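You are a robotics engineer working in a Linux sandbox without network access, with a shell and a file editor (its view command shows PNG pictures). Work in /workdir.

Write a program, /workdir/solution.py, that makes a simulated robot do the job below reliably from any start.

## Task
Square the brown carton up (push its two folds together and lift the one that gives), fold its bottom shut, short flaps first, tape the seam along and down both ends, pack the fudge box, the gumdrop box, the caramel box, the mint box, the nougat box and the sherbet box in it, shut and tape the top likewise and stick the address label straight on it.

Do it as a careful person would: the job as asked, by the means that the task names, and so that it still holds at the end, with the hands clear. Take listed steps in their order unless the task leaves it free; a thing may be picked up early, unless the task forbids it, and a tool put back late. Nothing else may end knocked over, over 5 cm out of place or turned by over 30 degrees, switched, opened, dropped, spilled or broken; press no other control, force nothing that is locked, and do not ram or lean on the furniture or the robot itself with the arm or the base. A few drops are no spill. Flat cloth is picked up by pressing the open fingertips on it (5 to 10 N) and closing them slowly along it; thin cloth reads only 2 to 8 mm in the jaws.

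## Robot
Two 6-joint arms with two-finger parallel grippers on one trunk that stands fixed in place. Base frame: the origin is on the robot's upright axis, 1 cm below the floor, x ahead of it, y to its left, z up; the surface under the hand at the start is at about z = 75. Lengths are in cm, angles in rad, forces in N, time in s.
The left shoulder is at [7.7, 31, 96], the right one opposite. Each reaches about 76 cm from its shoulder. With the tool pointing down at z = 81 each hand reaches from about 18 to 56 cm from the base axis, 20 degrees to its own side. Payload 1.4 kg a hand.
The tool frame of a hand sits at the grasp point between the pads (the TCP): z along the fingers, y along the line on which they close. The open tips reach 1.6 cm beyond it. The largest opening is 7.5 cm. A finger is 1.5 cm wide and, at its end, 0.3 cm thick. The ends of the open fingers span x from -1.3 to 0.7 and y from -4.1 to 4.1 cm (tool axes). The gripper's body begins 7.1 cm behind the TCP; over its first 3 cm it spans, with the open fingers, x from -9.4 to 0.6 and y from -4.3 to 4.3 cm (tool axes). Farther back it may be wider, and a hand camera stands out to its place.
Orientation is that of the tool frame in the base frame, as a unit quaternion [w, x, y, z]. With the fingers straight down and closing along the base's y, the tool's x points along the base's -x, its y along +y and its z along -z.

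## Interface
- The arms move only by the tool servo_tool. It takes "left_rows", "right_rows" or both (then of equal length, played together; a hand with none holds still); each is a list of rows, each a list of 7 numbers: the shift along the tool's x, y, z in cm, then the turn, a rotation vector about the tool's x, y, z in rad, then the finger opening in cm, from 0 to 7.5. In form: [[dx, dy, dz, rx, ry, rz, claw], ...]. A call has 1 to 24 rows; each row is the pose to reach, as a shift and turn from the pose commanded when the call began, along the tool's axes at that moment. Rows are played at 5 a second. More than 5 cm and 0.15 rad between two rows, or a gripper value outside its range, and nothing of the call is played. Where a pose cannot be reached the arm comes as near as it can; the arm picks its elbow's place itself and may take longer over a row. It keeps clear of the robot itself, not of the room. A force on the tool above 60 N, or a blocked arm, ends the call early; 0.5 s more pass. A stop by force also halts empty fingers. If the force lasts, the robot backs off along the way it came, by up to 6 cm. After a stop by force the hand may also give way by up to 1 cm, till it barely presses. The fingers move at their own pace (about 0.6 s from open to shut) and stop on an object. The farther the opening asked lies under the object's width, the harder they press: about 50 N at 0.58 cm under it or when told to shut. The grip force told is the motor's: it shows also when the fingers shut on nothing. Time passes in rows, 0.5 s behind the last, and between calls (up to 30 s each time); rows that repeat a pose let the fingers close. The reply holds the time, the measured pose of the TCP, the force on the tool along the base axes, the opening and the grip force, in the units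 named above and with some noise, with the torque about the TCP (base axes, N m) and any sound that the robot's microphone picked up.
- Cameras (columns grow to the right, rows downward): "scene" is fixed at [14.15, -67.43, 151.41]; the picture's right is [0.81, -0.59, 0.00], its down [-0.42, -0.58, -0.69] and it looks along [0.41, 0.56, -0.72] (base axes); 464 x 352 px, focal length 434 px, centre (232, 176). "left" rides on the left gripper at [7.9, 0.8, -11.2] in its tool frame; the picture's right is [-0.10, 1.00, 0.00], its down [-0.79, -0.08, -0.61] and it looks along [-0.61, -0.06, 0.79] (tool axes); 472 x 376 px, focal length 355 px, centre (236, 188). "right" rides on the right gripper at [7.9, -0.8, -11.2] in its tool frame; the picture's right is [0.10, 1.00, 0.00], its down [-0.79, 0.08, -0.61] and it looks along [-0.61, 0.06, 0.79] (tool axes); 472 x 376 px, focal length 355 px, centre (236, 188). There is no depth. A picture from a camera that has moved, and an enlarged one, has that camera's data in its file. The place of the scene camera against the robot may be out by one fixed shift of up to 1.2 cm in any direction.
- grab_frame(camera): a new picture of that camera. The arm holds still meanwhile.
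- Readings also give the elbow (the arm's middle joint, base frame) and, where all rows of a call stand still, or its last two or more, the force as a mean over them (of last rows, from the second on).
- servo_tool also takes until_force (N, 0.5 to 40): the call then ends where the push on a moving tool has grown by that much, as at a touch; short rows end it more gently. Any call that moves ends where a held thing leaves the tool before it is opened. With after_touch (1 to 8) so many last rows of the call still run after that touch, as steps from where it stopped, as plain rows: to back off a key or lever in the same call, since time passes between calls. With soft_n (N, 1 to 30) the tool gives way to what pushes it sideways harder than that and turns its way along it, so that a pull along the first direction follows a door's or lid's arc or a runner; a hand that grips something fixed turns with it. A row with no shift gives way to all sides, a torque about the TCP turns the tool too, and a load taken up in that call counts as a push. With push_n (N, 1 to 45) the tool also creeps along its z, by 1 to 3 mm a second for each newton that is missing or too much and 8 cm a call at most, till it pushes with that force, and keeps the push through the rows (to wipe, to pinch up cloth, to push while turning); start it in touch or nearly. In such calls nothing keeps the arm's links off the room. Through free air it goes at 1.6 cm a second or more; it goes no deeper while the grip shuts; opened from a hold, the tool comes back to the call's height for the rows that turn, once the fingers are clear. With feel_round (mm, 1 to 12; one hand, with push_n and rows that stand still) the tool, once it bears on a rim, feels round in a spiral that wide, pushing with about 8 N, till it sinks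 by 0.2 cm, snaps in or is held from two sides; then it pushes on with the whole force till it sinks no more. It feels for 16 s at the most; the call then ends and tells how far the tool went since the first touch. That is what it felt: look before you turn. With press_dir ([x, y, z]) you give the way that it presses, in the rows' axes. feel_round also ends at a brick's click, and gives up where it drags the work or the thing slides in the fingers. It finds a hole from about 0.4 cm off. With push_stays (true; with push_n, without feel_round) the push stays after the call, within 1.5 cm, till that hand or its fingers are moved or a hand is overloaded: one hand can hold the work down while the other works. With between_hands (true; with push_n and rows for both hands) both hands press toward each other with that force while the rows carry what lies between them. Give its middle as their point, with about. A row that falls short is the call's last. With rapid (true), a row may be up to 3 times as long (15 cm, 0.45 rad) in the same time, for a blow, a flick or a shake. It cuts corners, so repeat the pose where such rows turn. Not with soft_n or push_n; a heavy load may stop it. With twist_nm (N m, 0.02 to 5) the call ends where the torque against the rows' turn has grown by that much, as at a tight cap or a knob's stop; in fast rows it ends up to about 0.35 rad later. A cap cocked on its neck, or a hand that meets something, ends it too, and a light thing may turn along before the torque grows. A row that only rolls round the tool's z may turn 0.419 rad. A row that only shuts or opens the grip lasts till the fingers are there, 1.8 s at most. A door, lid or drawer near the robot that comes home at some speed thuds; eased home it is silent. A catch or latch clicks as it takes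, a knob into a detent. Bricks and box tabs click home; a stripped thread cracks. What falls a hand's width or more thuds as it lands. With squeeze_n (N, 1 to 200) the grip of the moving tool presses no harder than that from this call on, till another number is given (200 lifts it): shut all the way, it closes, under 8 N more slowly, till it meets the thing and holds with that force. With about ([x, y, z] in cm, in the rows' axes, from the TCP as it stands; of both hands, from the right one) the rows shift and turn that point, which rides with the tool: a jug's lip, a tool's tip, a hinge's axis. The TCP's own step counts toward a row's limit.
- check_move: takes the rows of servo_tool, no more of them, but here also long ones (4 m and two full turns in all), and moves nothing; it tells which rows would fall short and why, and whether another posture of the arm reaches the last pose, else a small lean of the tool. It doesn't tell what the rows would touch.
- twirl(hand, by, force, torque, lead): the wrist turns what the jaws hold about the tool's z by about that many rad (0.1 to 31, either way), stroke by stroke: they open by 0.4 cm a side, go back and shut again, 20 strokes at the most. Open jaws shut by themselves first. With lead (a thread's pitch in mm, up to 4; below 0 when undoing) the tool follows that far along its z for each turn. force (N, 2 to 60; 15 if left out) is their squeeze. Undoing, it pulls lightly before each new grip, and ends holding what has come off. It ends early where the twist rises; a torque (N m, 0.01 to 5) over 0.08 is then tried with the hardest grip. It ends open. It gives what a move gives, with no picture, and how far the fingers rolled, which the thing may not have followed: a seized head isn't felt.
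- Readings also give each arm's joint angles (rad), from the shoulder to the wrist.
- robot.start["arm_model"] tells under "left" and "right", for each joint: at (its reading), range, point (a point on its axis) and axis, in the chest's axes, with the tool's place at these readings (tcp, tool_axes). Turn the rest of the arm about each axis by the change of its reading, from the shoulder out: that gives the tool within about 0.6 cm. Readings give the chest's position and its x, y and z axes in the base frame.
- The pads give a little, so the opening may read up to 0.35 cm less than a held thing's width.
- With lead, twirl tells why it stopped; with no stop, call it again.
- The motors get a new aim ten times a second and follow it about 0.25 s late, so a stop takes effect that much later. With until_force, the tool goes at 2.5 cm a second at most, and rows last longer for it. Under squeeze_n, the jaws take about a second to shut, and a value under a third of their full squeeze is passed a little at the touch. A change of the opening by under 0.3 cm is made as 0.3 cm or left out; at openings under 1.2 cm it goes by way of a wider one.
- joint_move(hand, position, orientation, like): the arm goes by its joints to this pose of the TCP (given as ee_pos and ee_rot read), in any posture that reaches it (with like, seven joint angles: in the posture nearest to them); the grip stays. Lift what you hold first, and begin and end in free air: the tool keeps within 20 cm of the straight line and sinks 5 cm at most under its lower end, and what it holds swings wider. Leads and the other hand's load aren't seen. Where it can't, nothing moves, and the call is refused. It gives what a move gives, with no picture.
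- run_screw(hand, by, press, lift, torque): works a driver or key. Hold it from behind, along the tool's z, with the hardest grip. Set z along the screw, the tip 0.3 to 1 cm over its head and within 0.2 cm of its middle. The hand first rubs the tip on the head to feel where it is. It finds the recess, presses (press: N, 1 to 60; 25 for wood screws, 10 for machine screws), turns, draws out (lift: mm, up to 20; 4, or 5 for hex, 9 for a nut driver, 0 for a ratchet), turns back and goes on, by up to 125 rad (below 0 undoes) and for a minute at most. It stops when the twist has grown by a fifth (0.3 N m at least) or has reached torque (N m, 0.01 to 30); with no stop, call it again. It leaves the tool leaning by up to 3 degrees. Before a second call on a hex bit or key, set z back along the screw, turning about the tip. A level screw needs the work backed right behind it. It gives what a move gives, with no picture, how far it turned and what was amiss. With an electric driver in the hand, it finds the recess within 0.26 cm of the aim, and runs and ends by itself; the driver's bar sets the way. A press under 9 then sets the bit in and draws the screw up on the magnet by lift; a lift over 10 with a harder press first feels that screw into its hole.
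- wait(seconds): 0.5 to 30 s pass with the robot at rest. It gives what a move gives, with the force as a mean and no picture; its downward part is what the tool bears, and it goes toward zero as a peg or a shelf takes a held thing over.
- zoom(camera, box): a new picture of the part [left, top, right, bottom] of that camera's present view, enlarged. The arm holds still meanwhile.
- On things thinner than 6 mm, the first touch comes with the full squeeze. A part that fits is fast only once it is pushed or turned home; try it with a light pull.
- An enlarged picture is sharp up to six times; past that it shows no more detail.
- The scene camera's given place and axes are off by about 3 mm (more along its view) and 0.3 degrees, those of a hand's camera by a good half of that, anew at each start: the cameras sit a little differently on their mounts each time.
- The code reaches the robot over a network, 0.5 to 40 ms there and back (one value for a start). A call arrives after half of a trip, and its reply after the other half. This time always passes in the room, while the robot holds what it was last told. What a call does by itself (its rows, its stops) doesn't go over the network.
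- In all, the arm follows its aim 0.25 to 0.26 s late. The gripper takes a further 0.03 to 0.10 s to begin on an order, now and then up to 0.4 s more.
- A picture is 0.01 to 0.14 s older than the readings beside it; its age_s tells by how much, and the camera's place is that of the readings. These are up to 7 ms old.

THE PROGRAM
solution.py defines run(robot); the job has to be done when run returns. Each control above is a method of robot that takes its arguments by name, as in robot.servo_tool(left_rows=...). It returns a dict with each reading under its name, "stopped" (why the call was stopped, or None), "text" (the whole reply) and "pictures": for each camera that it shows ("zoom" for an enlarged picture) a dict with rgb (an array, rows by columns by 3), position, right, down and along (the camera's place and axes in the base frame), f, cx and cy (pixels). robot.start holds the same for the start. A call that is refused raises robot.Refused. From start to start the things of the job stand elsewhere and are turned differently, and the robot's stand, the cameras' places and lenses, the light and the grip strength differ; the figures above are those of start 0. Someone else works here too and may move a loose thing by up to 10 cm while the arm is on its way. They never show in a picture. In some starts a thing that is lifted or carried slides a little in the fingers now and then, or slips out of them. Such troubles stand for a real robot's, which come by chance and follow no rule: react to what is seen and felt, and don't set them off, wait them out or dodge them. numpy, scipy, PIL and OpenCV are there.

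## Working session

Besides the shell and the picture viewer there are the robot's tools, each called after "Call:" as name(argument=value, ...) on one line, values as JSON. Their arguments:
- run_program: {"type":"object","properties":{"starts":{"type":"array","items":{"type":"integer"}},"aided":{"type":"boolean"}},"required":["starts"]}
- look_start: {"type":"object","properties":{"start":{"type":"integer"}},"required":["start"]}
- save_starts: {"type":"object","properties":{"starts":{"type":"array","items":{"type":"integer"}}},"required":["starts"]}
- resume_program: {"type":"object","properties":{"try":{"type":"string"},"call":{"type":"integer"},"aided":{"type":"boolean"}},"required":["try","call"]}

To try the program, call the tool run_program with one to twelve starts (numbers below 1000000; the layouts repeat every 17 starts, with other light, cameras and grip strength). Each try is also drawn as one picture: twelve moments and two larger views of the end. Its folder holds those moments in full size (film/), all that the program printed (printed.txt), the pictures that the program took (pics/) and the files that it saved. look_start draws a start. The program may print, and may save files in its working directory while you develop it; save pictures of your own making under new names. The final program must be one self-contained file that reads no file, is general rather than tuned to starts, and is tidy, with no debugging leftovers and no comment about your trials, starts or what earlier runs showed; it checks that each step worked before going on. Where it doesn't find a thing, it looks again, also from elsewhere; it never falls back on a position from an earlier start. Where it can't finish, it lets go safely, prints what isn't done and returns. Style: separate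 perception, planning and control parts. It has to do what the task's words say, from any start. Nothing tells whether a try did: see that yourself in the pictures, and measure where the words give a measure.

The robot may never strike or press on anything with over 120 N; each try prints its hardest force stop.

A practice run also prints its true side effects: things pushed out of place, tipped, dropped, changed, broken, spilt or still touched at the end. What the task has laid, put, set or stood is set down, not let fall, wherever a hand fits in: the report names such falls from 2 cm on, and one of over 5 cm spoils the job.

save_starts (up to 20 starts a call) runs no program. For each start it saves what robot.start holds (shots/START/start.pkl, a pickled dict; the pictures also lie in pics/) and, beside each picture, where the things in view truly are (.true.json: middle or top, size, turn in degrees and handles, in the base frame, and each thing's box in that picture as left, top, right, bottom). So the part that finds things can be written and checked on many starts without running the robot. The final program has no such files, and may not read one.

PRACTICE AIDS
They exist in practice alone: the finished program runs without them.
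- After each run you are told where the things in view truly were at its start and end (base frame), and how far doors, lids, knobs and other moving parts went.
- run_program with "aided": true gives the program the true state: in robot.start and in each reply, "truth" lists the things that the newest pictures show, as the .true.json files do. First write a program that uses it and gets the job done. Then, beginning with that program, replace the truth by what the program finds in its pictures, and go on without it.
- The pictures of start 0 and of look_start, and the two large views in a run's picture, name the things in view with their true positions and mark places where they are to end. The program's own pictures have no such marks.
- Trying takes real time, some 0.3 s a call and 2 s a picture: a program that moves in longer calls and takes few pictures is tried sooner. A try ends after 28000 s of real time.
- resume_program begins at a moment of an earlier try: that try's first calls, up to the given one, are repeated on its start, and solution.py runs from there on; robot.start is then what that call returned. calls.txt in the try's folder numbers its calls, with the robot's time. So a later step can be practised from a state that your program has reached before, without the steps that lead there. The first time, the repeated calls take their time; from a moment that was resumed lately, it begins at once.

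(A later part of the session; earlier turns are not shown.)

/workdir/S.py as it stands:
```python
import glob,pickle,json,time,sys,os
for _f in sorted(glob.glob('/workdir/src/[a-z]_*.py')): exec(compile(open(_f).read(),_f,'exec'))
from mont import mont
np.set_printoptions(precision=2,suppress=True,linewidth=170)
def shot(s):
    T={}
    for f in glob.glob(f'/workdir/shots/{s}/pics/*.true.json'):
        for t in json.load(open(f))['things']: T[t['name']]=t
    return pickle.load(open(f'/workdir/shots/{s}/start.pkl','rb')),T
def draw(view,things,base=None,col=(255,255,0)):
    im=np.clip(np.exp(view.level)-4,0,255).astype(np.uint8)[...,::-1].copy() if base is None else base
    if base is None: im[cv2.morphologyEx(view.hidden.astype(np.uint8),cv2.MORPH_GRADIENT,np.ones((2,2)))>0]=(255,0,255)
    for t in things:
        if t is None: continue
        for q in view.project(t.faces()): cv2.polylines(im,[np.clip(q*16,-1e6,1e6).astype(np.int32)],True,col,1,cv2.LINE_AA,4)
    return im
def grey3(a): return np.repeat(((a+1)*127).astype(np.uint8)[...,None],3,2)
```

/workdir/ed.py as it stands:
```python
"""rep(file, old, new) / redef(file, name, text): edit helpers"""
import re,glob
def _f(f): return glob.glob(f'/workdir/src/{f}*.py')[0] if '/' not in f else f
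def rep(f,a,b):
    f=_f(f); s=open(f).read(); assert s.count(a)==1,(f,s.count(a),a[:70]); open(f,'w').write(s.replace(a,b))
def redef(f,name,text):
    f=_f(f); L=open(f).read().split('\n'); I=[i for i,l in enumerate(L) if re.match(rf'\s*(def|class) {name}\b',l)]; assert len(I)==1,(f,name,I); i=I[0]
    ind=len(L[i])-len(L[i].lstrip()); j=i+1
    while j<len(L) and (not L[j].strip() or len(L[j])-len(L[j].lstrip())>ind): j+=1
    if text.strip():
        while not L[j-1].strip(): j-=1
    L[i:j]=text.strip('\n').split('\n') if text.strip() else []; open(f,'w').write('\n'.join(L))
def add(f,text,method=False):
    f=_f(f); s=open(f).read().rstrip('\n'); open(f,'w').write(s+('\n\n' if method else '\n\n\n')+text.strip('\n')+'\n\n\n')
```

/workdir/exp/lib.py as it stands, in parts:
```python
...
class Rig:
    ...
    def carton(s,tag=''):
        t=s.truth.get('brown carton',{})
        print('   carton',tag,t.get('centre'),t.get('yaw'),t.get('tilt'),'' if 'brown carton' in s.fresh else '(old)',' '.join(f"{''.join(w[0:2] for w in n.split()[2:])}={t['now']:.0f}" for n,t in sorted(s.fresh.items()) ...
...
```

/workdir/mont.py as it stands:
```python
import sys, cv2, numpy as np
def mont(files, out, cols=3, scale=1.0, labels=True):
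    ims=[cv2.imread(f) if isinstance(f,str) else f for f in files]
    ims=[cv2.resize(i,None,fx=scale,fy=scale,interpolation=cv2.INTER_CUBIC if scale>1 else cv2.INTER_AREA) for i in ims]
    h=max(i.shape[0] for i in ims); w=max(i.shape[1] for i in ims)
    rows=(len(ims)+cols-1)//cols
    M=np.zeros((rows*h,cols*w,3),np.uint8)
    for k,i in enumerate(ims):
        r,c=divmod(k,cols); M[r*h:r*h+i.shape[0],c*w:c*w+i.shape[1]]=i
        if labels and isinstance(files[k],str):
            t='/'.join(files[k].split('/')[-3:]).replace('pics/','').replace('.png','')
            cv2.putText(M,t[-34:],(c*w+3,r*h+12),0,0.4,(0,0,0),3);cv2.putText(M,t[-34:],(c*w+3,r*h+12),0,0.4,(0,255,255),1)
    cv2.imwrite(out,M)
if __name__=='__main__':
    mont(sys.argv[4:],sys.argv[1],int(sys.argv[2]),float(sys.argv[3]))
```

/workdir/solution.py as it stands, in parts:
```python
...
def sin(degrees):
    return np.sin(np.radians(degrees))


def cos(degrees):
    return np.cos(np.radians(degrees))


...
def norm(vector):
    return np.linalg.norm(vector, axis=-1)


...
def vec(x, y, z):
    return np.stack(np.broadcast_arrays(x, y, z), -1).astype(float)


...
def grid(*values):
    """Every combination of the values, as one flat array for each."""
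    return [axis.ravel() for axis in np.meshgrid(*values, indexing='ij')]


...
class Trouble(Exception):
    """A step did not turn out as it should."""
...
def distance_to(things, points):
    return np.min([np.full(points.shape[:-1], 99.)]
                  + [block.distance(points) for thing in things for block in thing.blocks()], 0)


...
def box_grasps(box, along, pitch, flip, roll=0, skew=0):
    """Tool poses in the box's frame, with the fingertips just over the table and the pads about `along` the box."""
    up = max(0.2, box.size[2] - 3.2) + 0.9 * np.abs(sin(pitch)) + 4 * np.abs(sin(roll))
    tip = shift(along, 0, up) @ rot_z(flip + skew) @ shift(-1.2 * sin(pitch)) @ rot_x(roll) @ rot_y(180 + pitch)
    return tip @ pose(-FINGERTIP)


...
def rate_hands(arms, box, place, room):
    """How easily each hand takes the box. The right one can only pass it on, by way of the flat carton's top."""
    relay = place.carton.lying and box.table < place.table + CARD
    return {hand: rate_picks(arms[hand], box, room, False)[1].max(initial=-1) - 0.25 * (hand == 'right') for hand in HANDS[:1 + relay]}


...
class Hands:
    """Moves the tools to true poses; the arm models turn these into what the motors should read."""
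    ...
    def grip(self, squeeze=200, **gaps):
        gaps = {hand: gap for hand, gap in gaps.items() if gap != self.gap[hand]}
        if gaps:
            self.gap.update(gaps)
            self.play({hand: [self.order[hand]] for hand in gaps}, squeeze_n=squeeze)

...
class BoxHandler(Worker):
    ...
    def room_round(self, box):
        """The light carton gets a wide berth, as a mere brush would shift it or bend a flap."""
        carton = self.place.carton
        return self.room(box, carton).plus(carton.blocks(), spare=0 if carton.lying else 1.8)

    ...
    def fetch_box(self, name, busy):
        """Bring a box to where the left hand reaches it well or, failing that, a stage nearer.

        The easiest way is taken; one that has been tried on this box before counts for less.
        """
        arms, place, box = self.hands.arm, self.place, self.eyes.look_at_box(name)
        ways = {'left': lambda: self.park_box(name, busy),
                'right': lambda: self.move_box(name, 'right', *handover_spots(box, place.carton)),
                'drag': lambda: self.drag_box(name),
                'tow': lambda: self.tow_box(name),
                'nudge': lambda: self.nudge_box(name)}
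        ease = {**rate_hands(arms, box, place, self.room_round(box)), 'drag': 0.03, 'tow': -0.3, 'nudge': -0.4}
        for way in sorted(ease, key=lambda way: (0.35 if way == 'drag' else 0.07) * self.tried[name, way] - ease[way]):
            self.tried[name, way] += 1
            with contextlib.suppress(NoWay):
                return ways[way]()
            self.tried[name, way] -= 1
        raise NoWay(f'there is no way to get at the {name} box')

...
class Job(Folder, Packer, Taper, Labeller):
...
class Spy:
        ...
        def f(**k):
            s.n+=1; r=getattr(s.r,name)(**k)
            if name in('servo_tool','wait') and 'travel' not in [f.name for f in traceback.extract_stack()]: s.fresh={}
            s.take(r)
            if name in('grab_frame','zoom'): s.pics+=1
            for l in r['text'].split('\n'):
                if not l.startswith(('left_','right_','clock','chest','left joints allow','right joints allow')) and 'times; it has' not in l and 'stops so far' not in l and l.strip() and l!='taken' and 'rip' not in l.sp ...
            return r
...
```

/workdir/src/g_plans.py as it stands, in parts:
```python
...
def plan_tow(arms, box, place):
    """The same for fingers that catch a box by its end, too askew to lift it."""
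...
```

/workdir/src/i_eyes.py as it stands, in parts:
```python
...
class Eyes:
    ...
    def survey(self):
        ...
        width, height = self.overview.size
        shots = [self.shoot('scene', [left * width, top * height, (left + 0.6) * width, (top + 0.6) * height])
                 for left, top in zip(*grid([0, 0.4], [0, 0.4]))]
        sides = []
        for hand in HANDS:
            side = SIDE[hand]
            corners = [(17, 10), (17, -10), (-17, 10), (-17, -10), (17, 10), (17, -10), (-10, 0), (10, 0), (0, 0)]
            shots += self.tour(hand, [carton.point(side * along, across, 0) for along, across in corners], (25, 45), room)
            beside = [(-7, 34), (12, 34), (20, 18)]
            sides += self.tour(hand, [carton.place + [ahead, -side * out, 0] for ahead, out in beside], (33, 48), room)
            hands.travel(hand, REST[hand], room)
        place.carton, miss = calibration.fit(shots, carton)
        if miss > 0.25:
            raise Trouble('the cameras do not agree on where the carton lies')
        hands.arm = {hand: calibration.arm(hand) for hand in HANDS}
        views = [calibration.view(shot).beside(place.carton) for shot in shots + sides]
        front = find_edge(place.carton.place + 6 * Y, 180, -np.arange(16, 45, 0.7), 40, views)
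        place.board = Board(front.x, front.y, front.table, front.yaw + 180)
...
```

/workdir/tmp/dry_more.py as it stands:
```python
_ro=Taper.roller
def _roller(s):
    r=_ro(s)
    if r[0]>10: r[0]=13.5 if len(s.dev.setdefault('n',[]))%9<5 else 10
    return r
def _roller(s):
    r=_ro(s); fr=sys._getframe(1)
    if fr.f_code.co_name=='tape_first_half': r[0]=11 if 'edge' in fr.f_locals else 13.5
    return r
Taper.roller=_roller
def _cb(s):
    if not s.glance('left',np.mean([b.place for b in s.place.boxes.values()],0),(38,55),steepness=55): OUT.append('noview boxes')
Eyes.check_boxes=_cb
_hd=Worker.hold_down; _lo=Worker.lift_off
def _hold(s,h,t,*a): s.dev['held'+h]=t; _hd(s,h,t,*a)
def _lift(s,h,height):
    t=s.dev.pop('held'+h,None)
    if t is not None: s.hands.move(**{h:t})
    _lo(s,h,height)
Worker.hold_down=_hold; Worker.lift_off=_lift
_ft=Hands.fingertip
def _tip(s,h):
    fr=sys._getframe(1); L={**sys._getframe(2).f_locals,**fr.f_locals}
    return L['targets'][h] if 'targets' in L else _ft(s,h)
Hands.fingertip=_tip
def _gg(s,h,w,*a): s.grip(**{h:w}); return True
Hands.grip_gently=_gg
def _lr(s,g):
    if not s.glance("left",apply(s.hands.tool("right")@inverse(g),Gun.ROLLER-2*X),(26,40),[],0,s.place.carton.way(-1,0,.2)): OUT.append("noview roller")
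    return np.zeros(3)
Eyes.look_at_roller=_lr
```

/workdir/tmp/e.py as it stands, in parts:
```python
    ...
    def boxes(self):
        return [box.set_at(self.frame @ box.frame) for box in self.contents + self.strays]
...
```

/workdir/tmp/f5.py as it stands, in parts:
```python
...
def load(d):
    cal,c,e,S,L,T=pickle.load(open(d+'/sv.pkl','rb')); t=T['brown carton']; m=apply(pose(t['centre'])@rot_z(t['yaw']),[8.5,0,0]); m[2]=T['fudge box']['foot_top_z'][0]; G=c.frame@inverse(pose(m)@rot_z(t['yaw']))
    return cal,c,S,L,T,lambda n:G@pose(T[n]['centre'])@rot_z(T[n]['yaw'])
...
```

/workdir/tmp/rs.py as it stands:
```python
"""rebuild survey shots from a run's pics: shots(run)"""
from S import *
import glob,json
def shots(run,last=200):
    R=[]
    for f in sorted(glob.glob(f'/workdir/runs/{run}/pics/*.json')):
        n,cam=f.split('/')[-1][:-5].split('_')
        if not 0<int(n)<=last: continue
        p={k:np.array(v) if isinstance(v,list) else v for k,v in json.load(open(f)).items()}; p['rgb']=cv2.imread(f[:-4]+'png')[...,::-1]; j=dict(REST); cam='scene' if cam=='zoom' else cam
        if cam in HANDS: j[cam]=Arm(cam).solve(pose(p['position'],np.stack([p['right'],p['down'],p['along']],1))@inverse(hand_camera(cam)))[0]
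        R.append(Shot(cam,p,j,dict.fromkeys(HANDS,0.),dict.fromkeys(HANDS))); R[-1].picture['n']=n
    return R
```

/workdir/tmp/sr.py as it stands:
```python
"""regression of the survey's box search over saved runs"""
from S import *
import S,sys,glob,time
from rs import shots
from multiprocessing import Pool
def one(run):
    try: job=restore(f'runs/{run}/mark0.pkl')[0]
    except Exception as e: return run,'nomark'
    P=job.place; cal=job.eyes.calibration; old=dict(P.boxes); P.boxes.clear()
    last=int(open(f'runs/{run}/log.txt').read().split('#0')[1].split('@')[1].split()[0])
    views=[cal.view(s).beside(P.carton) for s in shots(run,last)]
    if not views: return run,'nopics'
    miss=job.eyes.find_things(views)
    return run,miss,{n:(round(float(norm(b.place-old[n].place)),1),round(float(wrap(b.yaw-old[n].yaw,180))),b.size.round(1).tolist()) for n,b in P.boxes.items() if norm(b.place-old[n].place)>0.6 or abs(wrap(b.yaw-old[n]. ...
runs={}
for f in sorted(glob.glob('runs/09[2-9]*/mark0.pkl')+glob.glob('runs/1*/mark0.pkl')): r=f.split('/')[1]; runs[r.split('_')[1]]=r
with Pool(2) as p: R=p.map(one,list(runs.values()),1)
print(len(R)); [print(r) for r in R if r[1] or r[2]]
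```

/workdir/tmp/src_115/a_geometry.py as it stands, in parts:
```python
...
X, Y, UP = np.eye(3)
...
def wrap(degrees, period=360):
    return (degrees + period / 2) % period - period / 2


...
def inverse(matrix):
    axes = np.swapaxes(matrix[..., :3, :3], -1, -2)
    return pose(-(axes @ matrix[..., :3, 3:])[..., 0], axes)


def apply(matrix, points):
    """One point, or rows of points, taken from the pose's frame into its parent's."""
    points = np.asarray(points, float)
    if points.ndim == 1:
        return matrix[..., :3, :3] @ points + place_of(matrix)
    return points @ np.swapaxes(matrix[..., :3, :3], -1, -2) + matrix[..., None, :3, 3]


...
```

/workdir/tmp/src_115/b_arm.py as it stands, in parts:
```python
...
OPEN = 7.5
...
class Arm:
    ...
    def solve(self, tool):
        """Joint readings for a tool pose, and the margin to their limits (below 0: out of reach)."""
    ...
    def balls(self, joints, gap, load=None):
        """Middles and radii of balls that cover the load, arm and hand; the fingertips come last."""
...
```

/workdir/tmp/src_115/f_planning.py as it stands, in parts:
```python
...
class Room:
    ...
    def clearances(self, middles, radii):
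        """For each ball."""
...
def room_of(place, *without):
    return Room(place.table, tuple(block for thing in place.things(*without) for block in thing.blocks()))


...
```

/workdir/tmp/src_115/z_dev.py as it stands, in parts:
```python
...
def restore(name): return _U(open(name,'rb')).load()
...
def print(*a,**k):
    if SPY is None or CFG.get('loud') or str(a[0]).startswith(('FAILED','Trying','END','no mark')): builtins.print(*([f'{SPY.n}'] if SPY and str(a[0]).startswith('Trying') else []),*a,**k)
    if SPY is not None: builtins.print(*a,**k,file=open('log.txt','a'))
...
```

```bash
cd /workdir && ./show plan_tow sliding_ways box_grasps rate_picks lower; cat tmp/o1; grep -c "do not catch" runs/11[45]*/log.txt | grep -v ":0"; cat tmp/tw.py | head -20
```

```text
# g_plans.py
def plan_tow(arms, box, place):
    """The same for fingers that catch a box by its end, too askew to lift it."""
    (length, width, _), room = box.size, room_of(place, box)
    along, pitch, flip, skew = grid(np.linspace(-1, 1, 11) * (length / 2 - 0.6), np.arange(-78, 79, 6), [0, 180], np.arange(-42, 43, 6))
    slack = np.minimum(length / 2 + 0.3 - np.abs(along) - width / 2 * np.abs(sin(skew)) / cos(skew),
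                       OPEN * cos(skew) - width - np.abs(sin(skew)) - 0.5)
    grasps, merits = box_grasps(box, along, pitch, flip, 0, skew)[slack > 0], 0.3 * np.minimum(slack[slack > 0], 1.5)
    for hand in HANDS:
        comfort = merits + rate_paths(arms[hand], from_above(box.frame @ grasps, 4), room.plus(grasped=box.blocks()), OPEN, 0)
        usable = np.isfinite(comfort)
        for way in sliding_ways(arms, box, place) if usable.any() else ():
            frames = [stage.frame for stage in way]
            paths = np.array([shift(z=4) @ frames[0], *frames, shift(z=4) @ frames[-1]]) @ grasps[usable, None]
            with contextlib.suppress(NoWay):
                return hand, way[-1], paths[best_of(comfort[usable] + rate_paths(arms[hand], paths, room, OPEN, 0), 'tow the box')]
    raise NoWay('there is no way to tow the box nearer')
# g_plans.py
def sliding_ways(arms, box, place):
    """Free, straight ways over the table that bring a box to a handier place, the best first; each is a list of stages."""
    shoulder, limits = place_of(arms['left'].base), np.outer(box.size[:2], (-0.5, 0.5))
    heading, far = grid(np.arange(0, 360, 10), np.arange(3, 28, 3))
    stages = [replace(box, x=box.x + part * far * cos(heading), y=box.y + part * far * sin(heading)) for part in np.linspace(0, 1, 9)]
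    first, *spaces = (distance_to(place.things(box), stage.patch(*limits)).min(1) for stage in stages)
    gain = awkwardness(box, shoulder) - awkwardness(stages[-1], shoulder)
    usable = np.flatnonzero((np.min(spaces, 0) > np.minimum(first, 1.2)) & (gain > 2))
    for index in usable[np.argsort(-(gain + 2 * np.minimum(spaces[-1], 3))[usable])]:
        yield [box.moved_to(stage.frame[index]) for stage in stages[::2]]
# g_plans.py
def box_grasps(box, along, pitch, flip, roll=0, skew=0):
    """Tool poses in the box's frame, with the fingertips just over the table and the pads about `along` the box."""
    up = max(0.2, box.size[2] - 3.2) + 0.9 * np.abs(sin(pitch)) + 4 * np.abs(sin(roll))
    tip = shift(along, 0, up) @ rot_z(flip + skew) @ shift(-1.2 * sin(pitch)) @ rot_x(roll) @ rot_y(180 + pitch)
    return tip @ pose(-FINGERTIP)
# g_plans.py
def rate_picks(arm, box, room, neat):
    """The grasps that can be had, as tool poses in the box's frame, and the comfort of each."""
    along, pitch, flip = grid(np.linspace(-1, 1, 7) * (box.size[0] / 2 - 1.7), np.arange(-78, 79, 6), [0, 180])
    roll, skew = grid([0], [0, -6, 6]) if neat else grid([0, -9, 9, -18, 18], [0, -7, 7, -14, 14, -21, 21])
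    grasps = box_grasps(box, along[:, None], pitch[:, None], flip[:, None], roll, skew)
    fits = ((np.abs(along)[:, None] + box.size[1] / 2 * np.abs(sin(skew)) < box.size[0] / 2 - 1.6)
            & (box.size[1] + np.abs(sin(skew)) + 1.2 < OPEN * cos(skew) * cos(roll))
            & (OPEN * np.abs(sin(roll)) + 1.1 < box.size[2]))
    comfort = np.full(fits.shape, -np.inf)
    comfort[fits] = rate_paths(arm, from_above(box.frame @ grasps[fits], 5), room.plus(grasped=box.blocks()), OPEN, 0)
    comfort -= 0.022 * np.abs(roll) + 0.001 * skew ** 2
    usable = np.flatnonzero(np.isfinite(comfort).any(1))
    return grasps[usable, comfort[usable].argmax(1)], (comfort.max(1) - 0.03 * along ** 2 - 0.001 * np.abs(pitch))[usable]
# h_control.py
    def lower(self, hand, tool, heights):
        """Down by way of these heights over the pose, making up for what the hand strays; gives how high it stays."""
        trim = np.zeros(3)
        for goal in shift(z=heights) @ tool:
            self.move(**{hand: pose(trim) @ goal}, step=1.2)
            miss = place_of(goal - self.tool(hand))
            trim = np.clip(trim + miss, -1.5, 1.5)
        return -miss[2]
runs/115_start133/log.txt:3
runs/115_start153/log.txt:4
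runs/115_start154/log.txt:1
from S import *
from g2 import workplace
import time
J=restore('runs/113_start133/fail.pkl'); arms=J.hands.arm
for L,P in [('fail',J.place)]+[(L,workplace(L)) for L in (0,1,9,14)]:
    P=P[0] if isinstance(P,tuple) else P
    for n,b in P.boxes.items():
        r=rate_hands(arms,b,P,room_of(P,b))
        if max(r.values())<0.03:
            t=time.time()
            try:
                h,g,p=plan_tow(arms,b,P); l=inverse(b.frame)@p[1]; o=(h,(g.place-b.place).round(0)[:2],'along %.1f skew %.0f pitch %.0f'%(l[0,3],np.degrees(np.arccos(abs(l[1,1]))),np.degrees(np.arccos(-l[2,2]))))
            except NoWay: o=None
            print(L,n,b.place[:2].round(0),round(max(r.values()),2),o,'%.1fs'%(time.time()-t))
```

```bash
cd /workdir && export PYTHONPATH=$PYTHONPATH:.:tmp OMP_NUM_THREADS=1 OPENBLAS_NUM_THREADS=1; cat > tmp/q.py <<'E'
from S import *
import glob,re
for run in ('115_start153','115_start133','115_start154'):
    J=restore(f'runs/{run}/mark1.pkl')[0]; arms=J.hands.arm
    L=[l for l in open(f'runs/{run}/log.txt').read().split('#2 ')[0].split('\n') if 'let_go' not in l and 'draw_back' not in l and 'sync' not in l]
    for i,l in enumerate(L):
        m=re.match(r'\s+(\d+) (\w+) \(',l)
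        if m and i+3<len(L) and all('lower' in L[i+k] and 'g7.5' in L[i+k] for k in (1,2)) and 'lower' not in L[i+3]:
            d=restore(f'runs/{run}/look{int(m[1]):04d}.pkl'); P=d['before']; b=P.boxes[m[2]]=d['r']
            h,g,p=plan_tow(arms,b,P); l=inverse(b.frame)@p[1]
            print(run,m[1],m[2],h,'tcp',l[:3,3].round(1),'skew %.0f pitch %.0f'%(np.degrees(np.arccos(abs(l[1,1]))),np.degrees(np.arccos(-l[2,2]))),'x up' if l[2,0]>0 else 'x down', 'margin',arms[h].solve(p[1])[1].round(2),'|',L[i+2][18:],'|',L[i+3][:50])
E
python tmp/q.py; ./show gripper_points Room 2>/dev/null | head -70; cat tmp/o1
```

```text
115_start153 237 nougat left tcp [-1.8 -0.3  1.6] skew 36 pitch 54 x down margin 0.03 |  l tip -30.6 23.2 4.2 lag -0.5 -1.5 -3.0 F -0 -1 3 g7.5/0 | Trying again: the fingers do not catch the nougat 
115_start153 254 nougat left tcp [-2.4 -0.3  1.6] skew 36 pitch 54 x down margin 0.03 |  l tip -30.5 23.0 4.1 lag -0.3 -1.6 -2.9 F 0 4 3 g7.5/0 | Trying again: the fingers do not catch the nougat 
115_start153 271 nougat left tcp [-2.5 -0.3  1.6] skew 36 pitch 54 x down margin 0.01 |  l tip -30.6 23.6 4.4 lag -0.4 -1.6 -3.3 F 0 -1 4 g7.5/0 | Trying again: the fingers do not catch the nougat 
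115_start153 305 nougat left tcp [-2.5 -0.3  1.6] skew 36 pitch 54 x down margin 0.0 |  l tip -37.0 23.1 4.3 lag -0.2 -1.8 -3.2 F -0 7 3 g7.5/0 | Trying again: the fingers do not catch the nougat 
115_start133 195 nougat left tcp [ 0.2 -0.3  1.6] skew 36 pitch 54 x down margin 0.03 |  l tip -23.4 20.8 3.5 lag -0.9 -0.4 -2.0 F -1 -3 5 g7.5/0 | Trying again: the fingers do not catch the nougat 
115_start133 573 sherbet left tcp [0.7 0.3 1.6] skew 36 pitch 54 x down margin 0.09 |  l tip -27.0 24.0 3.2 lag -0.1 -1.0 -2.4 F -0 -0 4 g7.5/0 | Trying again: the fingers do not catch the sherbet
115_start133 588 sherbet left tcp [0.7 0.3 1.6] skew 36 pitch 54 x down margin 0.07 |  l tip -27.0 24.0 3.3 lag -0.1 -0.8 -2.1 F 1 1 3 g7.5/0 | Trying again: the fingers do not catch the sherbet
115_start133 604 sherbet left tcp [0.7 0.3 1.6] skew 36 pitch 54 x down margin 0.07 |  l tip -27.1 23.2 1.3 lag -0.0 -0.2 -0.5 F 1 1 4 g7.5/0 |    611 gripped [(7.26, 6.3), (0.0, 38.7)]
115_start154 137 nougat left tcp [ 0.3 -0.3  1.6] skew 36 pitch 54 x down margin 0.17 |  l tip -25.9 20.4 3.5 lag -0.0 -1.4 -2.8 F 1 -3 6 g7.5/0 | Trying again: the fingers do not catch the nougat 
# f_planning.py
class Room:
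    """What an arm has to keep clear of. Only the fingers may touch what is `grasped`."""
    table: float
    blocks: tuple = ()
    grasped: tuple = ()
    balls: tuple = ()

    def plus(self, blocks=(), grasped=(), spare=0.):
        grown = tuple(Block(block.frame, block.half + spare) for block in blocks)
        return replace(self, blocks=self.blocks + grown, grasped=self.grasped + tuple(grasped))

    def clearances(self, middles, radii):
        """For each ball."""
        distance = np.minimum.reduce([middles[..., 2] - self.table, PEDESTAL.distance(middles) - 1.8, TRUNK.distance(middles)])
        for block in self.blocks:
            distance = np.minimum(distance, block.distance(middles))
        unfingered = np.s_[..., :-2 * len(FINGER_BALLS)]
        for block in self.grasped:
            distance[unfingered] = np.minimum(distance, block.distance(middles))[unfingered]
        return np.minimum(distance - radii, (self.apart(middles, radii) - 2.5) / 2 if self.balls else np.inf)

    def apart(self, middles, radii):
        """For each ball, how far it is from the other arm."""
        return (cdist(middles.reshape(-1, 3), self.balls[0]) - self.balls[1]).min(-1).reshape(middles.shape[:-1]) - radii
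```

```bash
cd /workdir && export PYTHONPATH=$PYTHONPATH:.:tmp OMP_NUM_THREADS=1 OPENBLAS_NUM_THREADS=1; ./show rate_paths; grep -n "_BALLS =" -A3 src/b_arm.py | cut -c1-200; cat > tmp/q.py <<'E'
from S import *
np.set_printoptions(precision=1,suppress=True,linewidth=200)
run='115_start153'; J=restore(f'runs/{run}/mark1.pkl')[0]; arms=J.hands.arm
for n in (237,305):
    d=restore(f'runs/{run}/look{n:04d}.pkl'); P=d['before']; b=P.boxes['nougat']=d['r']
    h,g,p=plan_tow(arms,b,P); l=inverse(b.frame)@p[1]; print(l)
    q=arms[h].solve(p[1])[0]; m,r=arms[h].balls(q,OPEN); c=room_of(P).clearances(m,r)
    for i in np.argsort(c)[:6]: print(i,c[i].round(1),apply(inverse(p[1]),m[i]),r[i],m[i]-P.table*UP)
    print({k:v.place for k,v in P.boxes.items()})
E
python tmp/q.py; cat tmp/o1
```

```text
# f_planning.py
def rate_paths(arm, paths, rooms, gap, touching=2, load=None):
    """Comfort of each path of tool poses: its joint margin, or less where it passes close to a thing.

    `rooms` is one room, or one for each pose. The last `touching` balls of the fingers may touch.
    """
    joints, margins = arm.solve(paths)
    comfort = np.minimum(margins.min(-1), 0.35)
    comfort[np.abs(np.diff(joints, axis=-2, prepend=joints[:, :1])).max((-1, -2)) > 2] = -1
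    for index in range(paths.shape[1]):
        room = rooms[index] if isinstance(rooms, list) else rooms
        alive = comfort > 0
        if not alive.any():
            break
        clearances = room.clearances(*arm.balls(joints[alive, index], gap, load))[:, :-touching or None]
        comfort[alive] = np.minimum(comfort[alive], 0.15 + 0.2 * clearances.min(-1))
    return np.where(comfort > 0, comfort, -np.inf)
24:HAND_BALLS = np.array([[-4.4, 0, -14.5, 3.3], [-4.4, 0, -11.5, 3.3], [-7, 2.6, -8.8, 2.6],
25-                       [-7, -2.6, -8.8, 2.6], [-1.8, 2.6, -8.8, 2.6], [-1.8, -2.6, -8.8, 2.6],
26-                       *([out, 0, -12.2, 1.4] for out in (0.5, 2, 3.5, 5, 6.5)), [8.3, 0, -11.7, 2.2]])
27:FINGER_BALLS = np.array([[-4.5, 1, -5.3, 2], [-1.7, 1, -4, 2], [-1, 0.8, -2, 1.5],
28-                         [-0.5, 0.5, -0.3, 1], [-0.3, 0.3, 1, 0.7]])
29-LINK_RADIUS = 3.8
30-
[[-0.5 -0.6  0.7 -1.8]
 [-0.3  0.8  0.5 -0.3]
 [-0.8  0.  -0.6  1.6]
 [ 0.   0.   0.   1. ]]
22 -0.4 [  8.3   0.  -11.7] 2.2 [58.8 15.5  1.8]
29 -0.1 [-0.5  4.2 -0.3] 1.0 [73.  10.9  2.2]
32 0.0 [-0.3 -4.   1. ] 0.7 [69.1  3.5  1.3]
27 0.0 [-1.   4.5 -2. ] 1.5 [72.3 11.7  3.6]
30 0.4 [-0.5 -4.3 -0.3] 1.0 [68.2  3.9  2.2]
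31 0.6 [-0.3  4.   1. ] 0.7 [73.7 10.2  1.3]
{'fudge': array([47. , 47. , 75.3]), 'nougat': array([71.5,  5.8, 75.3]), 'sherbet': array([66.4, 30.9, 75.3]), 'caramel': array([53. , 38. , 75.3]), 'mint': array([53.9, 20.6, 75.3]), 'gumdrop': array([44.5, 30.5, 75.3])}
[[-0.5 -0.6  0.7 -2.5]
 [-0.3  0.8  0.5 -0.3]
 [-0.8  0.  -0.6  1.6]
 [ 0.   0.   0.   1. ]]
22 -0.4 [  8.3   0.  -11.7] 2.2 [60.8 23.1  1.8]
32 0.0 [-0.3 -4.   1. ] 0.7 [69.6  9.9  1.3]
29 0.3 [-0.5  4.2 -0.3] 1.0 [74.4 16.7  2.2]
30 0.5 [-0.5 -4.2 -0.3] 1.0 [68.8 10.4  2.2]
31 0.6 [-0.3  4.1  1. ] 0.7 [75.  15.9  1.3]
27 0.7 [-1.   4.6 -2. ] 1.5 [73.8 17.7  3.6]
{'fudge': array([47. , 47. , 75.3]), 'nougat': array([72.4, 11.2, 75.3]), 'sherbet': array([66.4, 30.9, 75.3]), 'caramel': array([53. , 38. , 75.3]), 'mint': array([53.9, 20.6, 75.3]), 'gumdrop': array([44.5, 30.5, 75.3])}
```

```bash
cd /workdir && grep -A6 "^   237 nougat" runs/115_start153/log.txt | cut -c1-200; sed -n 238,244p runs/115_start153/calls.txt; cat tmp/o1; ps aux | grep sr.py | wc -l; ls runs/115_start153/film
```

```text
   237 nougat (71.5,5.8,-70) [8.1 4.5 2.8] (array([0.2, 0.7, 0. ]), 1, [4.5, 8.1, 2.8])
   241 . lower:4 | l tip -30.9 21.8 4.3 lag -0.1 -0.0 0.2 F -0 1 0 g7.5/0
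   242 . lower:4 | l tip -30.6 23.2 4.2 lag -0.5 -1.5 -3.0 F -0 -1 3 g7.5/0
Trying again: the fingers do not catch the nougat box
   243 . let_go:6 | l tip -30.5 23.4 5.1 lag -0.1 -0.1 -0.8 F -2 -8 2 g7.5/0
   244 . draw_back:4 | l tip -32.0 19.9 9.6 lag -0.2 0.0 0.1 F 1 5 -1 g7.5/0
   245 . let_go:6 | r tip 36.1 -46.1 28.9 lag 0.0 0.0 0.0 F 0 -0 -0 g7.5/0
238 393.9 s servo_tool
239 397.9 s servo_tool
240 401.6 s servo_tool
241 402.4 s servo_tool
242 403.5 s servo_tool
243 404.5 s servo_tool
244 405.8 s servo_tool
4
00_0s.png
01_47s.png
02_123s.png
03_252s.png
04_394s.png
05_607s.png
06_835s.png
07_1032s.png
08_1273s.png
09_1739s.png
10_2139s.png
11_2527s.png
```

```bash
cd /workdir && export PYTHONPATH=$PYTHONPATH:.:tmp OMP_NUM_THREADS=1 OPENBLAS_NUM_THREADS=1; cat > tmp/e.py <<'E'
from ed import *
rep('g_','''    slack = np.minimum(length / 2 + 0.3 - np.abs(along) - width / 2 * np.abs(sin(skew)) / cos(skew),
                       OPEN * cos(skew) - width - np.abs(sin(skew)) - 0.5)
    grasps, merits = box_grasps(box, along, pitch, flip, 0, skew)[slack > 0], 0.3 * np.minimum(slack[slack > 0], 1.5)
''','''    grasps, finger_edges = box_grasps(box, along, pitch, flip, 0, skew), vec(*grid([-1.3, 0.7], [-OPEN / 2, OPEN / 2], np.arange(1.6, -5, -0.8)))
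    slack = np.minimum(length / 2 + 0.3 - np.abs(along) - width / 2 * np.abs(sin(skew)) / cos(skew),
                       2 * distance_to([box], apply(box.frame @ grasps, finger_edges)).min(1) - 0.8)
    grasps, merits = grasps[slack > 0], 0.3 * np.minimum(slack[slack > 0], 1.5)
''')
rep('j_','''        ease = {**rate_hands(arms, box, place, self.room_round(box)), 'drag': 0.03, 'tow': -0.3, 'nudge': -0.4}
        for way in sorted(ease, key=lambda way: (0.35 if way == 'drag' else 0.07) * self.tried[name, way] - ease[way]):
''','''        ease = {**rate_hands(arms, box, place, self.room_round(box)), 'drag': 0.03, 'tow': -0.3, 'nudge': -0.4}
        for way in sorted(ease, key=lambda way: {'drag': 0.35, 'tow': 0.15}.get(way, 0.07) * self.tried[name, way] - ease[way]):
''')
E
python tmp/e.py; cat > tmp/xd.py <<'E'
_travel=Hands.travel
def _tr(self,hand,goal,room,step=4.5):
    _travel(self,hand,goal,room,step)
    st=[f.name for f in traceback.extract_stack()]
    if 'pack_box' in st and 'fetch_box' not in st and self.load[hand] is not None and 'dropped' not in JOB.dev:
        n=len(JOB.place.carton.contents); h=JOB.dev.get('c0')
        if h is not None and (norm(h[:2]-[34.1,-4.7])<2 and n==1 or norm(h[:2]-[42.1,-9.8])<1.5 and n==2):
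            JOB.dev['dropped']=1; self.grip(left=OPEN); self.grip(left=0); raise Trouble('DEV DROP')
Hands.travel=_tr
_survey=Job.survey
def _sv(self):
    _survey(self); self.dev['c0']=self.place.carton.place
Job.survey=_sv
E
cat tmp/o1; cp solution.py tmp/sol_prev.py; ./build; python tmp/tw.py
```

```text
fail sherbet [74. 10.] -0.13 ('left', array([-25.,   9.]), 'along 2.8 skew 0 pitch 54') 0.1s
0 nougat [74. -3.] -1.0 None 0.0s
1 nougat [66. -2.] -0.38 ('right', array([0., 6.]), 'along 3.3 skew 24 pitch 48') 0.1s
1 sherbet [74. 10.] -1.0 None 0.0s
9 mint [72. 11.] -0.5 None 0.0s
14 nougat [68. 15.] -1.0 None 0.0s
14 sherbet [72.  2.] -1.0 None 0.0s
```

```bash
cd /workdir && export PYTHONPATH=$PYTHONPATH:.:tmp OMP_NUM_THREADS=1 OPENBLAS_NUM_THREADS=1; while pgrep -f sr.py >/dev/null; do sleep 5; done; cat tmp/o1; python dry.py 2>&1 | cut -c1-200 | tail -20
```

```text
54
('107_start104', [], {'fudge': (1.3, -2, [7.5, 4.9, 3.2])})
('100_start108', ['sherbet'], {})
('100_start111', [], {'sherbet': (12.3, 83, [4.1, 2.6, 6.3])})
('112_start138', [], {'fudge': (0.5, -58, [7.7, 5.0, 3.3]), 'gumdrop': (1.1, 10, [7.7, 4.9, 2.7])})
('113_start143', [], {'fudge': (1.0, 0, [8.3, 3.5, 5.4]), 'gumdrop': (1.7, -70, [4.4, 2.5, 6.9])})
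('113_start148', [], {'nougat': (2.7, 89, [9.2, 5.1, 3.2]), 'sherbet': (15.3, -21, [7.4, 4.9, 3.0])})
('115_start150', [], {'caramel': (54.9, -78, [7.0, 4.6, 3.0])})
('115_start155', [], {'fudge': (1.9, 75, [4.4, 2.9, 6.8])})
('115_start156', [], {'gumdrop': (0.1, 8, [6.9, 2.5, 4.4])})
0 (45,-14,-47) 20s real
1 (44,-14,-44) 19s real
2 (40,-5,-41) 23s real
3 (45,-11,-45) 20s real
4 (42,-6,-41) 22s real
5 (42,-6,-42) 24s real
6 (42,-6,-40) 21s real
7 (42,-6,-40) 22s real
8 (42,-6,-40) 21s real
9 (45,-11,-41) 23s real
10 (45,-12,-47) 21s real
11 (40,-6,-43) 21s real
12 (42,-6,-41) 21s real
13 (42,-6,-41) 21s real
14 (45,-12,-46) 79s real; ~there is no way to get at the caramel box; FAILED make room for the carton NoWay('there is no way to get at the caramel box') fetch_box:205 < <lambda>:225 < until:36 < until
15 (41,-6,-42) 19s real
16 (43,-6,-38) 19s real
```

```bash
cd /workdir && export PYTHONPATH=$PYTHONPATH:.:tmp OMP_NUM_THREADS=1 OPENBLAS_NUM_THREADS=1; cat > tmp/s0.py <<'E'
"""survey results in the marks against the truth"""
from S import *
import glob,sys
n=0
for f in sorted(glob.glob('runs/1*/mark0.pkl')):
    if f[5:8]<sys.argv[1]: continue
    J,_,_,T=restore(f); G=J.dev.get('G'); out=[]
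    if G is None: continue
    n+=1
    for k,b in J.place.boxes.items():
        t=T.get(k+' box')
        if t:
            e=norm((apply(G,t['centre'])-b.place)[:2]); a=wrap(b.yaw-t['yaw']-90,180)
            if e>1.2 or abs(a)>12 or b.size[2]>b.size[1]: out.append((k,round(e,1),round(a),b.size.round(1).tolist()))
    if out: print(f[5:-10],out)
print(n)
E
python tmp/s0.py 104 | sed 's/np.float64//g'
```

```text
105_start104 [('fudge', (1.1), 4, [5.3, 3.5, 8.2])]
107_start104 [('fudge', (1.0), 3, [5.3, 3.5, 8.1])]
108_start120 [('caramel', (0.9), 4, [6.6, 2.8, 4.4])]
112_start138 [('fudge', (0.6), 58, [4.3, 2.8, 6.7]), ('gumdrop', (1.2), -11, [7.7, 2.8, 5.0])]
113_start143 [('gumdrop', (1.7), -26, [7.2, 2.6, 4.6])]
113_start148 [('sherbet', (15.3), 19, [6.4, 2.6, 4.2]), ('mint', (2.9), -10, [7.3, 4.7, 2.3])]
115_start150 [('caramel', (54.4), 78, [8.7, 5.8, 3.8])]
115_start155 [('fudge', (2.3), 3, [4.3, 2.8, 6.7])]
115_start156 [('gumdrop', (1.0), -15, [6.9, 2.5, 4.4])]
52
```

```bash
cd /workdir && export PYTHONPATH=$PYTHONPATH:.:tmp OMP_NUM_THREADS=1 OPENBLAS_NUM_THREADS=1; ./show tour viewpoints; cat > tmp/q.py <<'E'
from S import *
from rs import shots
rows=[]
for run in ('115_start150','113_start148','115_start155'):
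    last=int(open(f'runs/{run}/log.txt').read().split('#0')[1].split('@')[1].split()[0])
    sh=[s for s in shots(run,last) if s.camera=='left']; print(run,len(sh))
    rows.append(np.hstack([cv2.resize(s.picture['rgb'][...,::-1],(300,240)) for s in sh[8:12]]))
cv2.imwrite('tmp/m.png',np.vstack(rows))
import glob
A=[]
for f in sorted(glob.glob('runs/11*/mark0.pkl')):
    J,_,_,T=restore(f)
    A+=[np.array(t['centre'][:2])-J.place.carton.place[:2] for k,t in T.items() if k.endswith(' box')]
print(np.percentile(A,[0,5,25,50,75,95,100],axis=0).round().T)
E
python tmp/q.py
```

```text
# i_eyes.py
    def tour(self, hand, targets, distances, room):
        hands, shots = self.hands, []
        room = replace(room, balls=hands.balls(OTHER[hand]))
        for joints in spread_out([viewpoints(hand, hands.arm[hand], target, distances, room) for target in targets],
                                 hands.joints(hand)):
            with contextlib.suppress(Trouble):
                hands.travel(hand, joints, room)
                shots.append(self.shoot(hand))
        return shots
# f_planning.py
def viewpoints(hand, arm, target, distances, room, steepness=45):
    """Postures from which the hand's camera looks past the fingertips at the target."""
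    camera = hand_camera(hand)
    sight = ATTITUDES[:, :3, :3] @ camera[:3, :3] @ unit([0, -0.2, 1])
    steep = sight[:, 2] < -sin(steepness)
    ranges = np.random.default_rng(0).uniform(*distances, (steep.sum(), 1))
    tools = pose(target - sight[steep] * ranges, ATTITUDES[steep, :3, :3]) @ pose(-place_of(camera))
    joints, margins = arm.solve(tools)
    joints = joints[(margins > 0.12) & (np.abs(joints[:, 0]) < 1.3) & (joints[:, 1] > -0.3)]
    return joints[room.clearances(*arm.balls(joints, OPEN)).min(-1) > 3.5]
115_start150 12
113_start148 11
115_start155 12Traceback (most recent call last):
  File "/workdir/tmp/q.py", line 8, in <module>
    cv2.imwrite('tmp/m.png',np.vstack(rows))
                            ~~~~~~~~~^^^^^^
    return _nx.concatenate(arrs, 0, dtype=dtype, casting=casting)
           ~~~~~~~~~~~~~~~^^^^^^^^^^^^^^^^^^^^^^^^^^^^^^^^^^^^^^^
ValueError: all the input array dimensions except for the concatenation axis must match exactly, but along dimension 1, the array at index 0 has size 1200 and the array at index 1 has size 900
```

View /workdir/tmp/m.png

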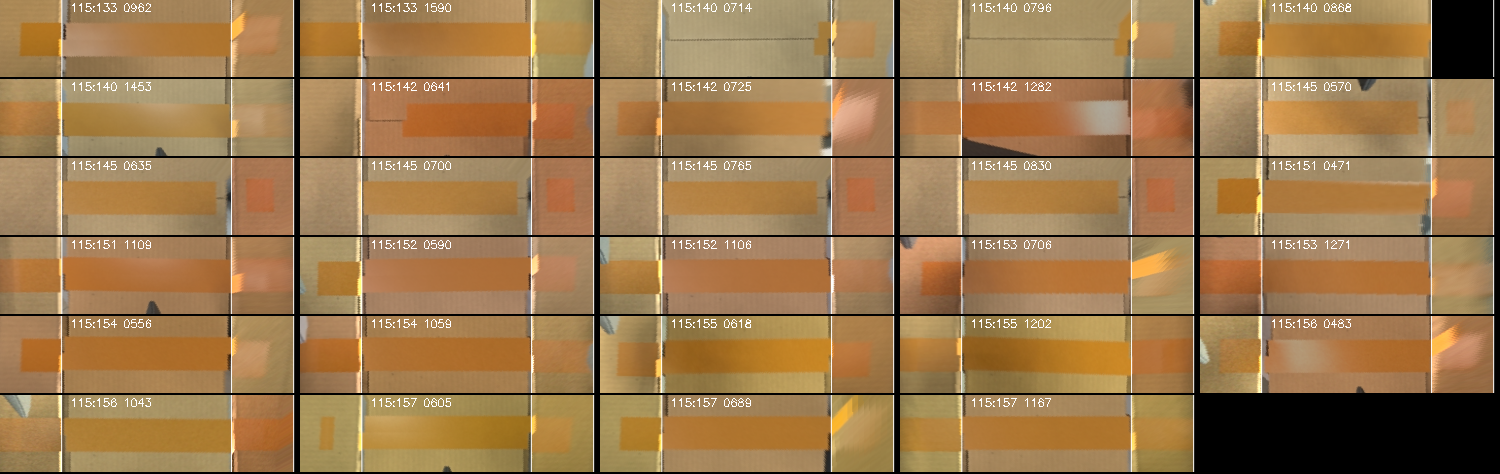

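```bash
cd /workdir && export PYTHONPATH=$PYTHONPATH:.:tmp OMP_NUM_THREADS=1 OPENBLAS_NUM_THREADS=1; sed -i 's/sh\[8:12\]/sh[-3:]/' tmp/q.py; python tmp/q.py; ./show spread_out
```

```text
115_start150 12
113_start148 11
115_start155 12
[[-23. -12.  -5.   7.  20.  27.  34.]
 [ -2.   7.  26.  34.  41.  50.  52.]]
# f_planning.py
def spread_out(choices, start):
    """One posture from each set, all as unlike as can be, in an order that is short to travel."""
    chosen = [start]
    for joints in choices:
        if len(joints):
            chosen.append(joints[norm((joints[:, None] - chosen) * [1, 1, 1, 1, 1, 0.5]).min(1).argmax()])
    tour, left = chosen[:1], chosen[1:]
    while left:
        tour.append(left.pop(int(np.argmin(norm(left - tour[-1])))))
    return tour[1:]
```

View /workdir/tmp/m.png

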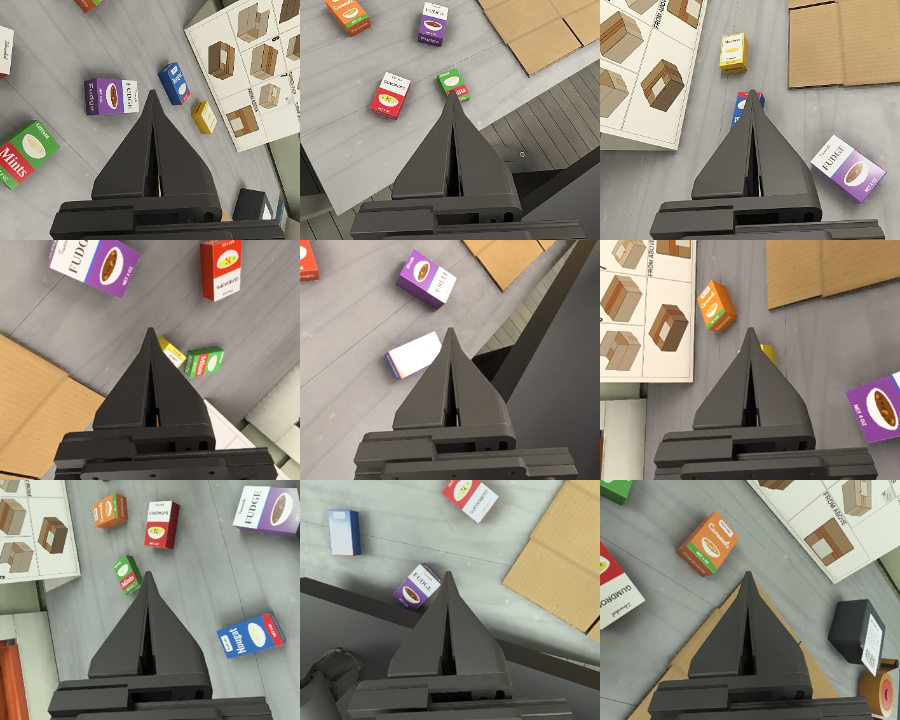

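```bash
cd /workdir && export PYTHONPATH=$PYTHONPATH:.:tmp OMP_NUM_THREADS=1 OPENBLAS_NUM_THREADS=1; cat > tmp/e.py <<'E'
from ed import *
rep('i_','''            beside = [(-7, 34), (12, 34), (20, 18)]
''','''            beside = [(-7, 30), (8, 28), (20, 18), (-2, 42), (14, 40)]
            hands.grip(**{hand: OPEN})
''')
E
python tmp/e.py; mv runs/115_start150/mark0.pkl runs/115_start150/mark0_bad.pkl; ./build; python dry.py 14 3 | cut -c1-200; grep -n "hidden" src/d_vision.py src/d_w_calib.py | cut -c1-200 | head; ./build tmp/xd.py; rm -rf tmp/src_116; cp -r src tmp/src_116
```

```text
14 (44,-11,-42) 19s real
3 (45,-11,-45) 19s real
src/d_vision.py:26:        self.hidden = np.zeros(self.light.shape, bool)
src/d_vision.py:27:        self.may_be_carton = ~self.hidden
src/d_vision.py:57:        mask = self.hidden.astype(np.uint8)
src/d_vision.py:62:        self.hidden = mask > 0
src/d_vision.py:68:        self.may_be_carton = mask.reshape(self.hidden.shape)
src/d_vision.py:71:            self.hidden = self.hidden | (cv2.dilate(covered(seen, ground).reshape(self.hidden.shape).astype(np.uint8), np.ones((9, 9))) > 0)
src/d_vision.py:105:        self.likeness = np.where(view.hidden, np.maximum(likeness, 0), likeness).astype(np.float32)
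src/d_vision.py:123:                            0.015, 0.06) * ~view.hidden, np.ones((2 * reach + 1,) * 2)), (0, 0), reach)
src/d_vision.py:124:            for angle in range(0, 180, 30)]) - 0.3 * ~view.hidden
src/d_vision.py:146:        pixels = np.argwhere(border & ~self.view.hidden)[:, ::-1]
```

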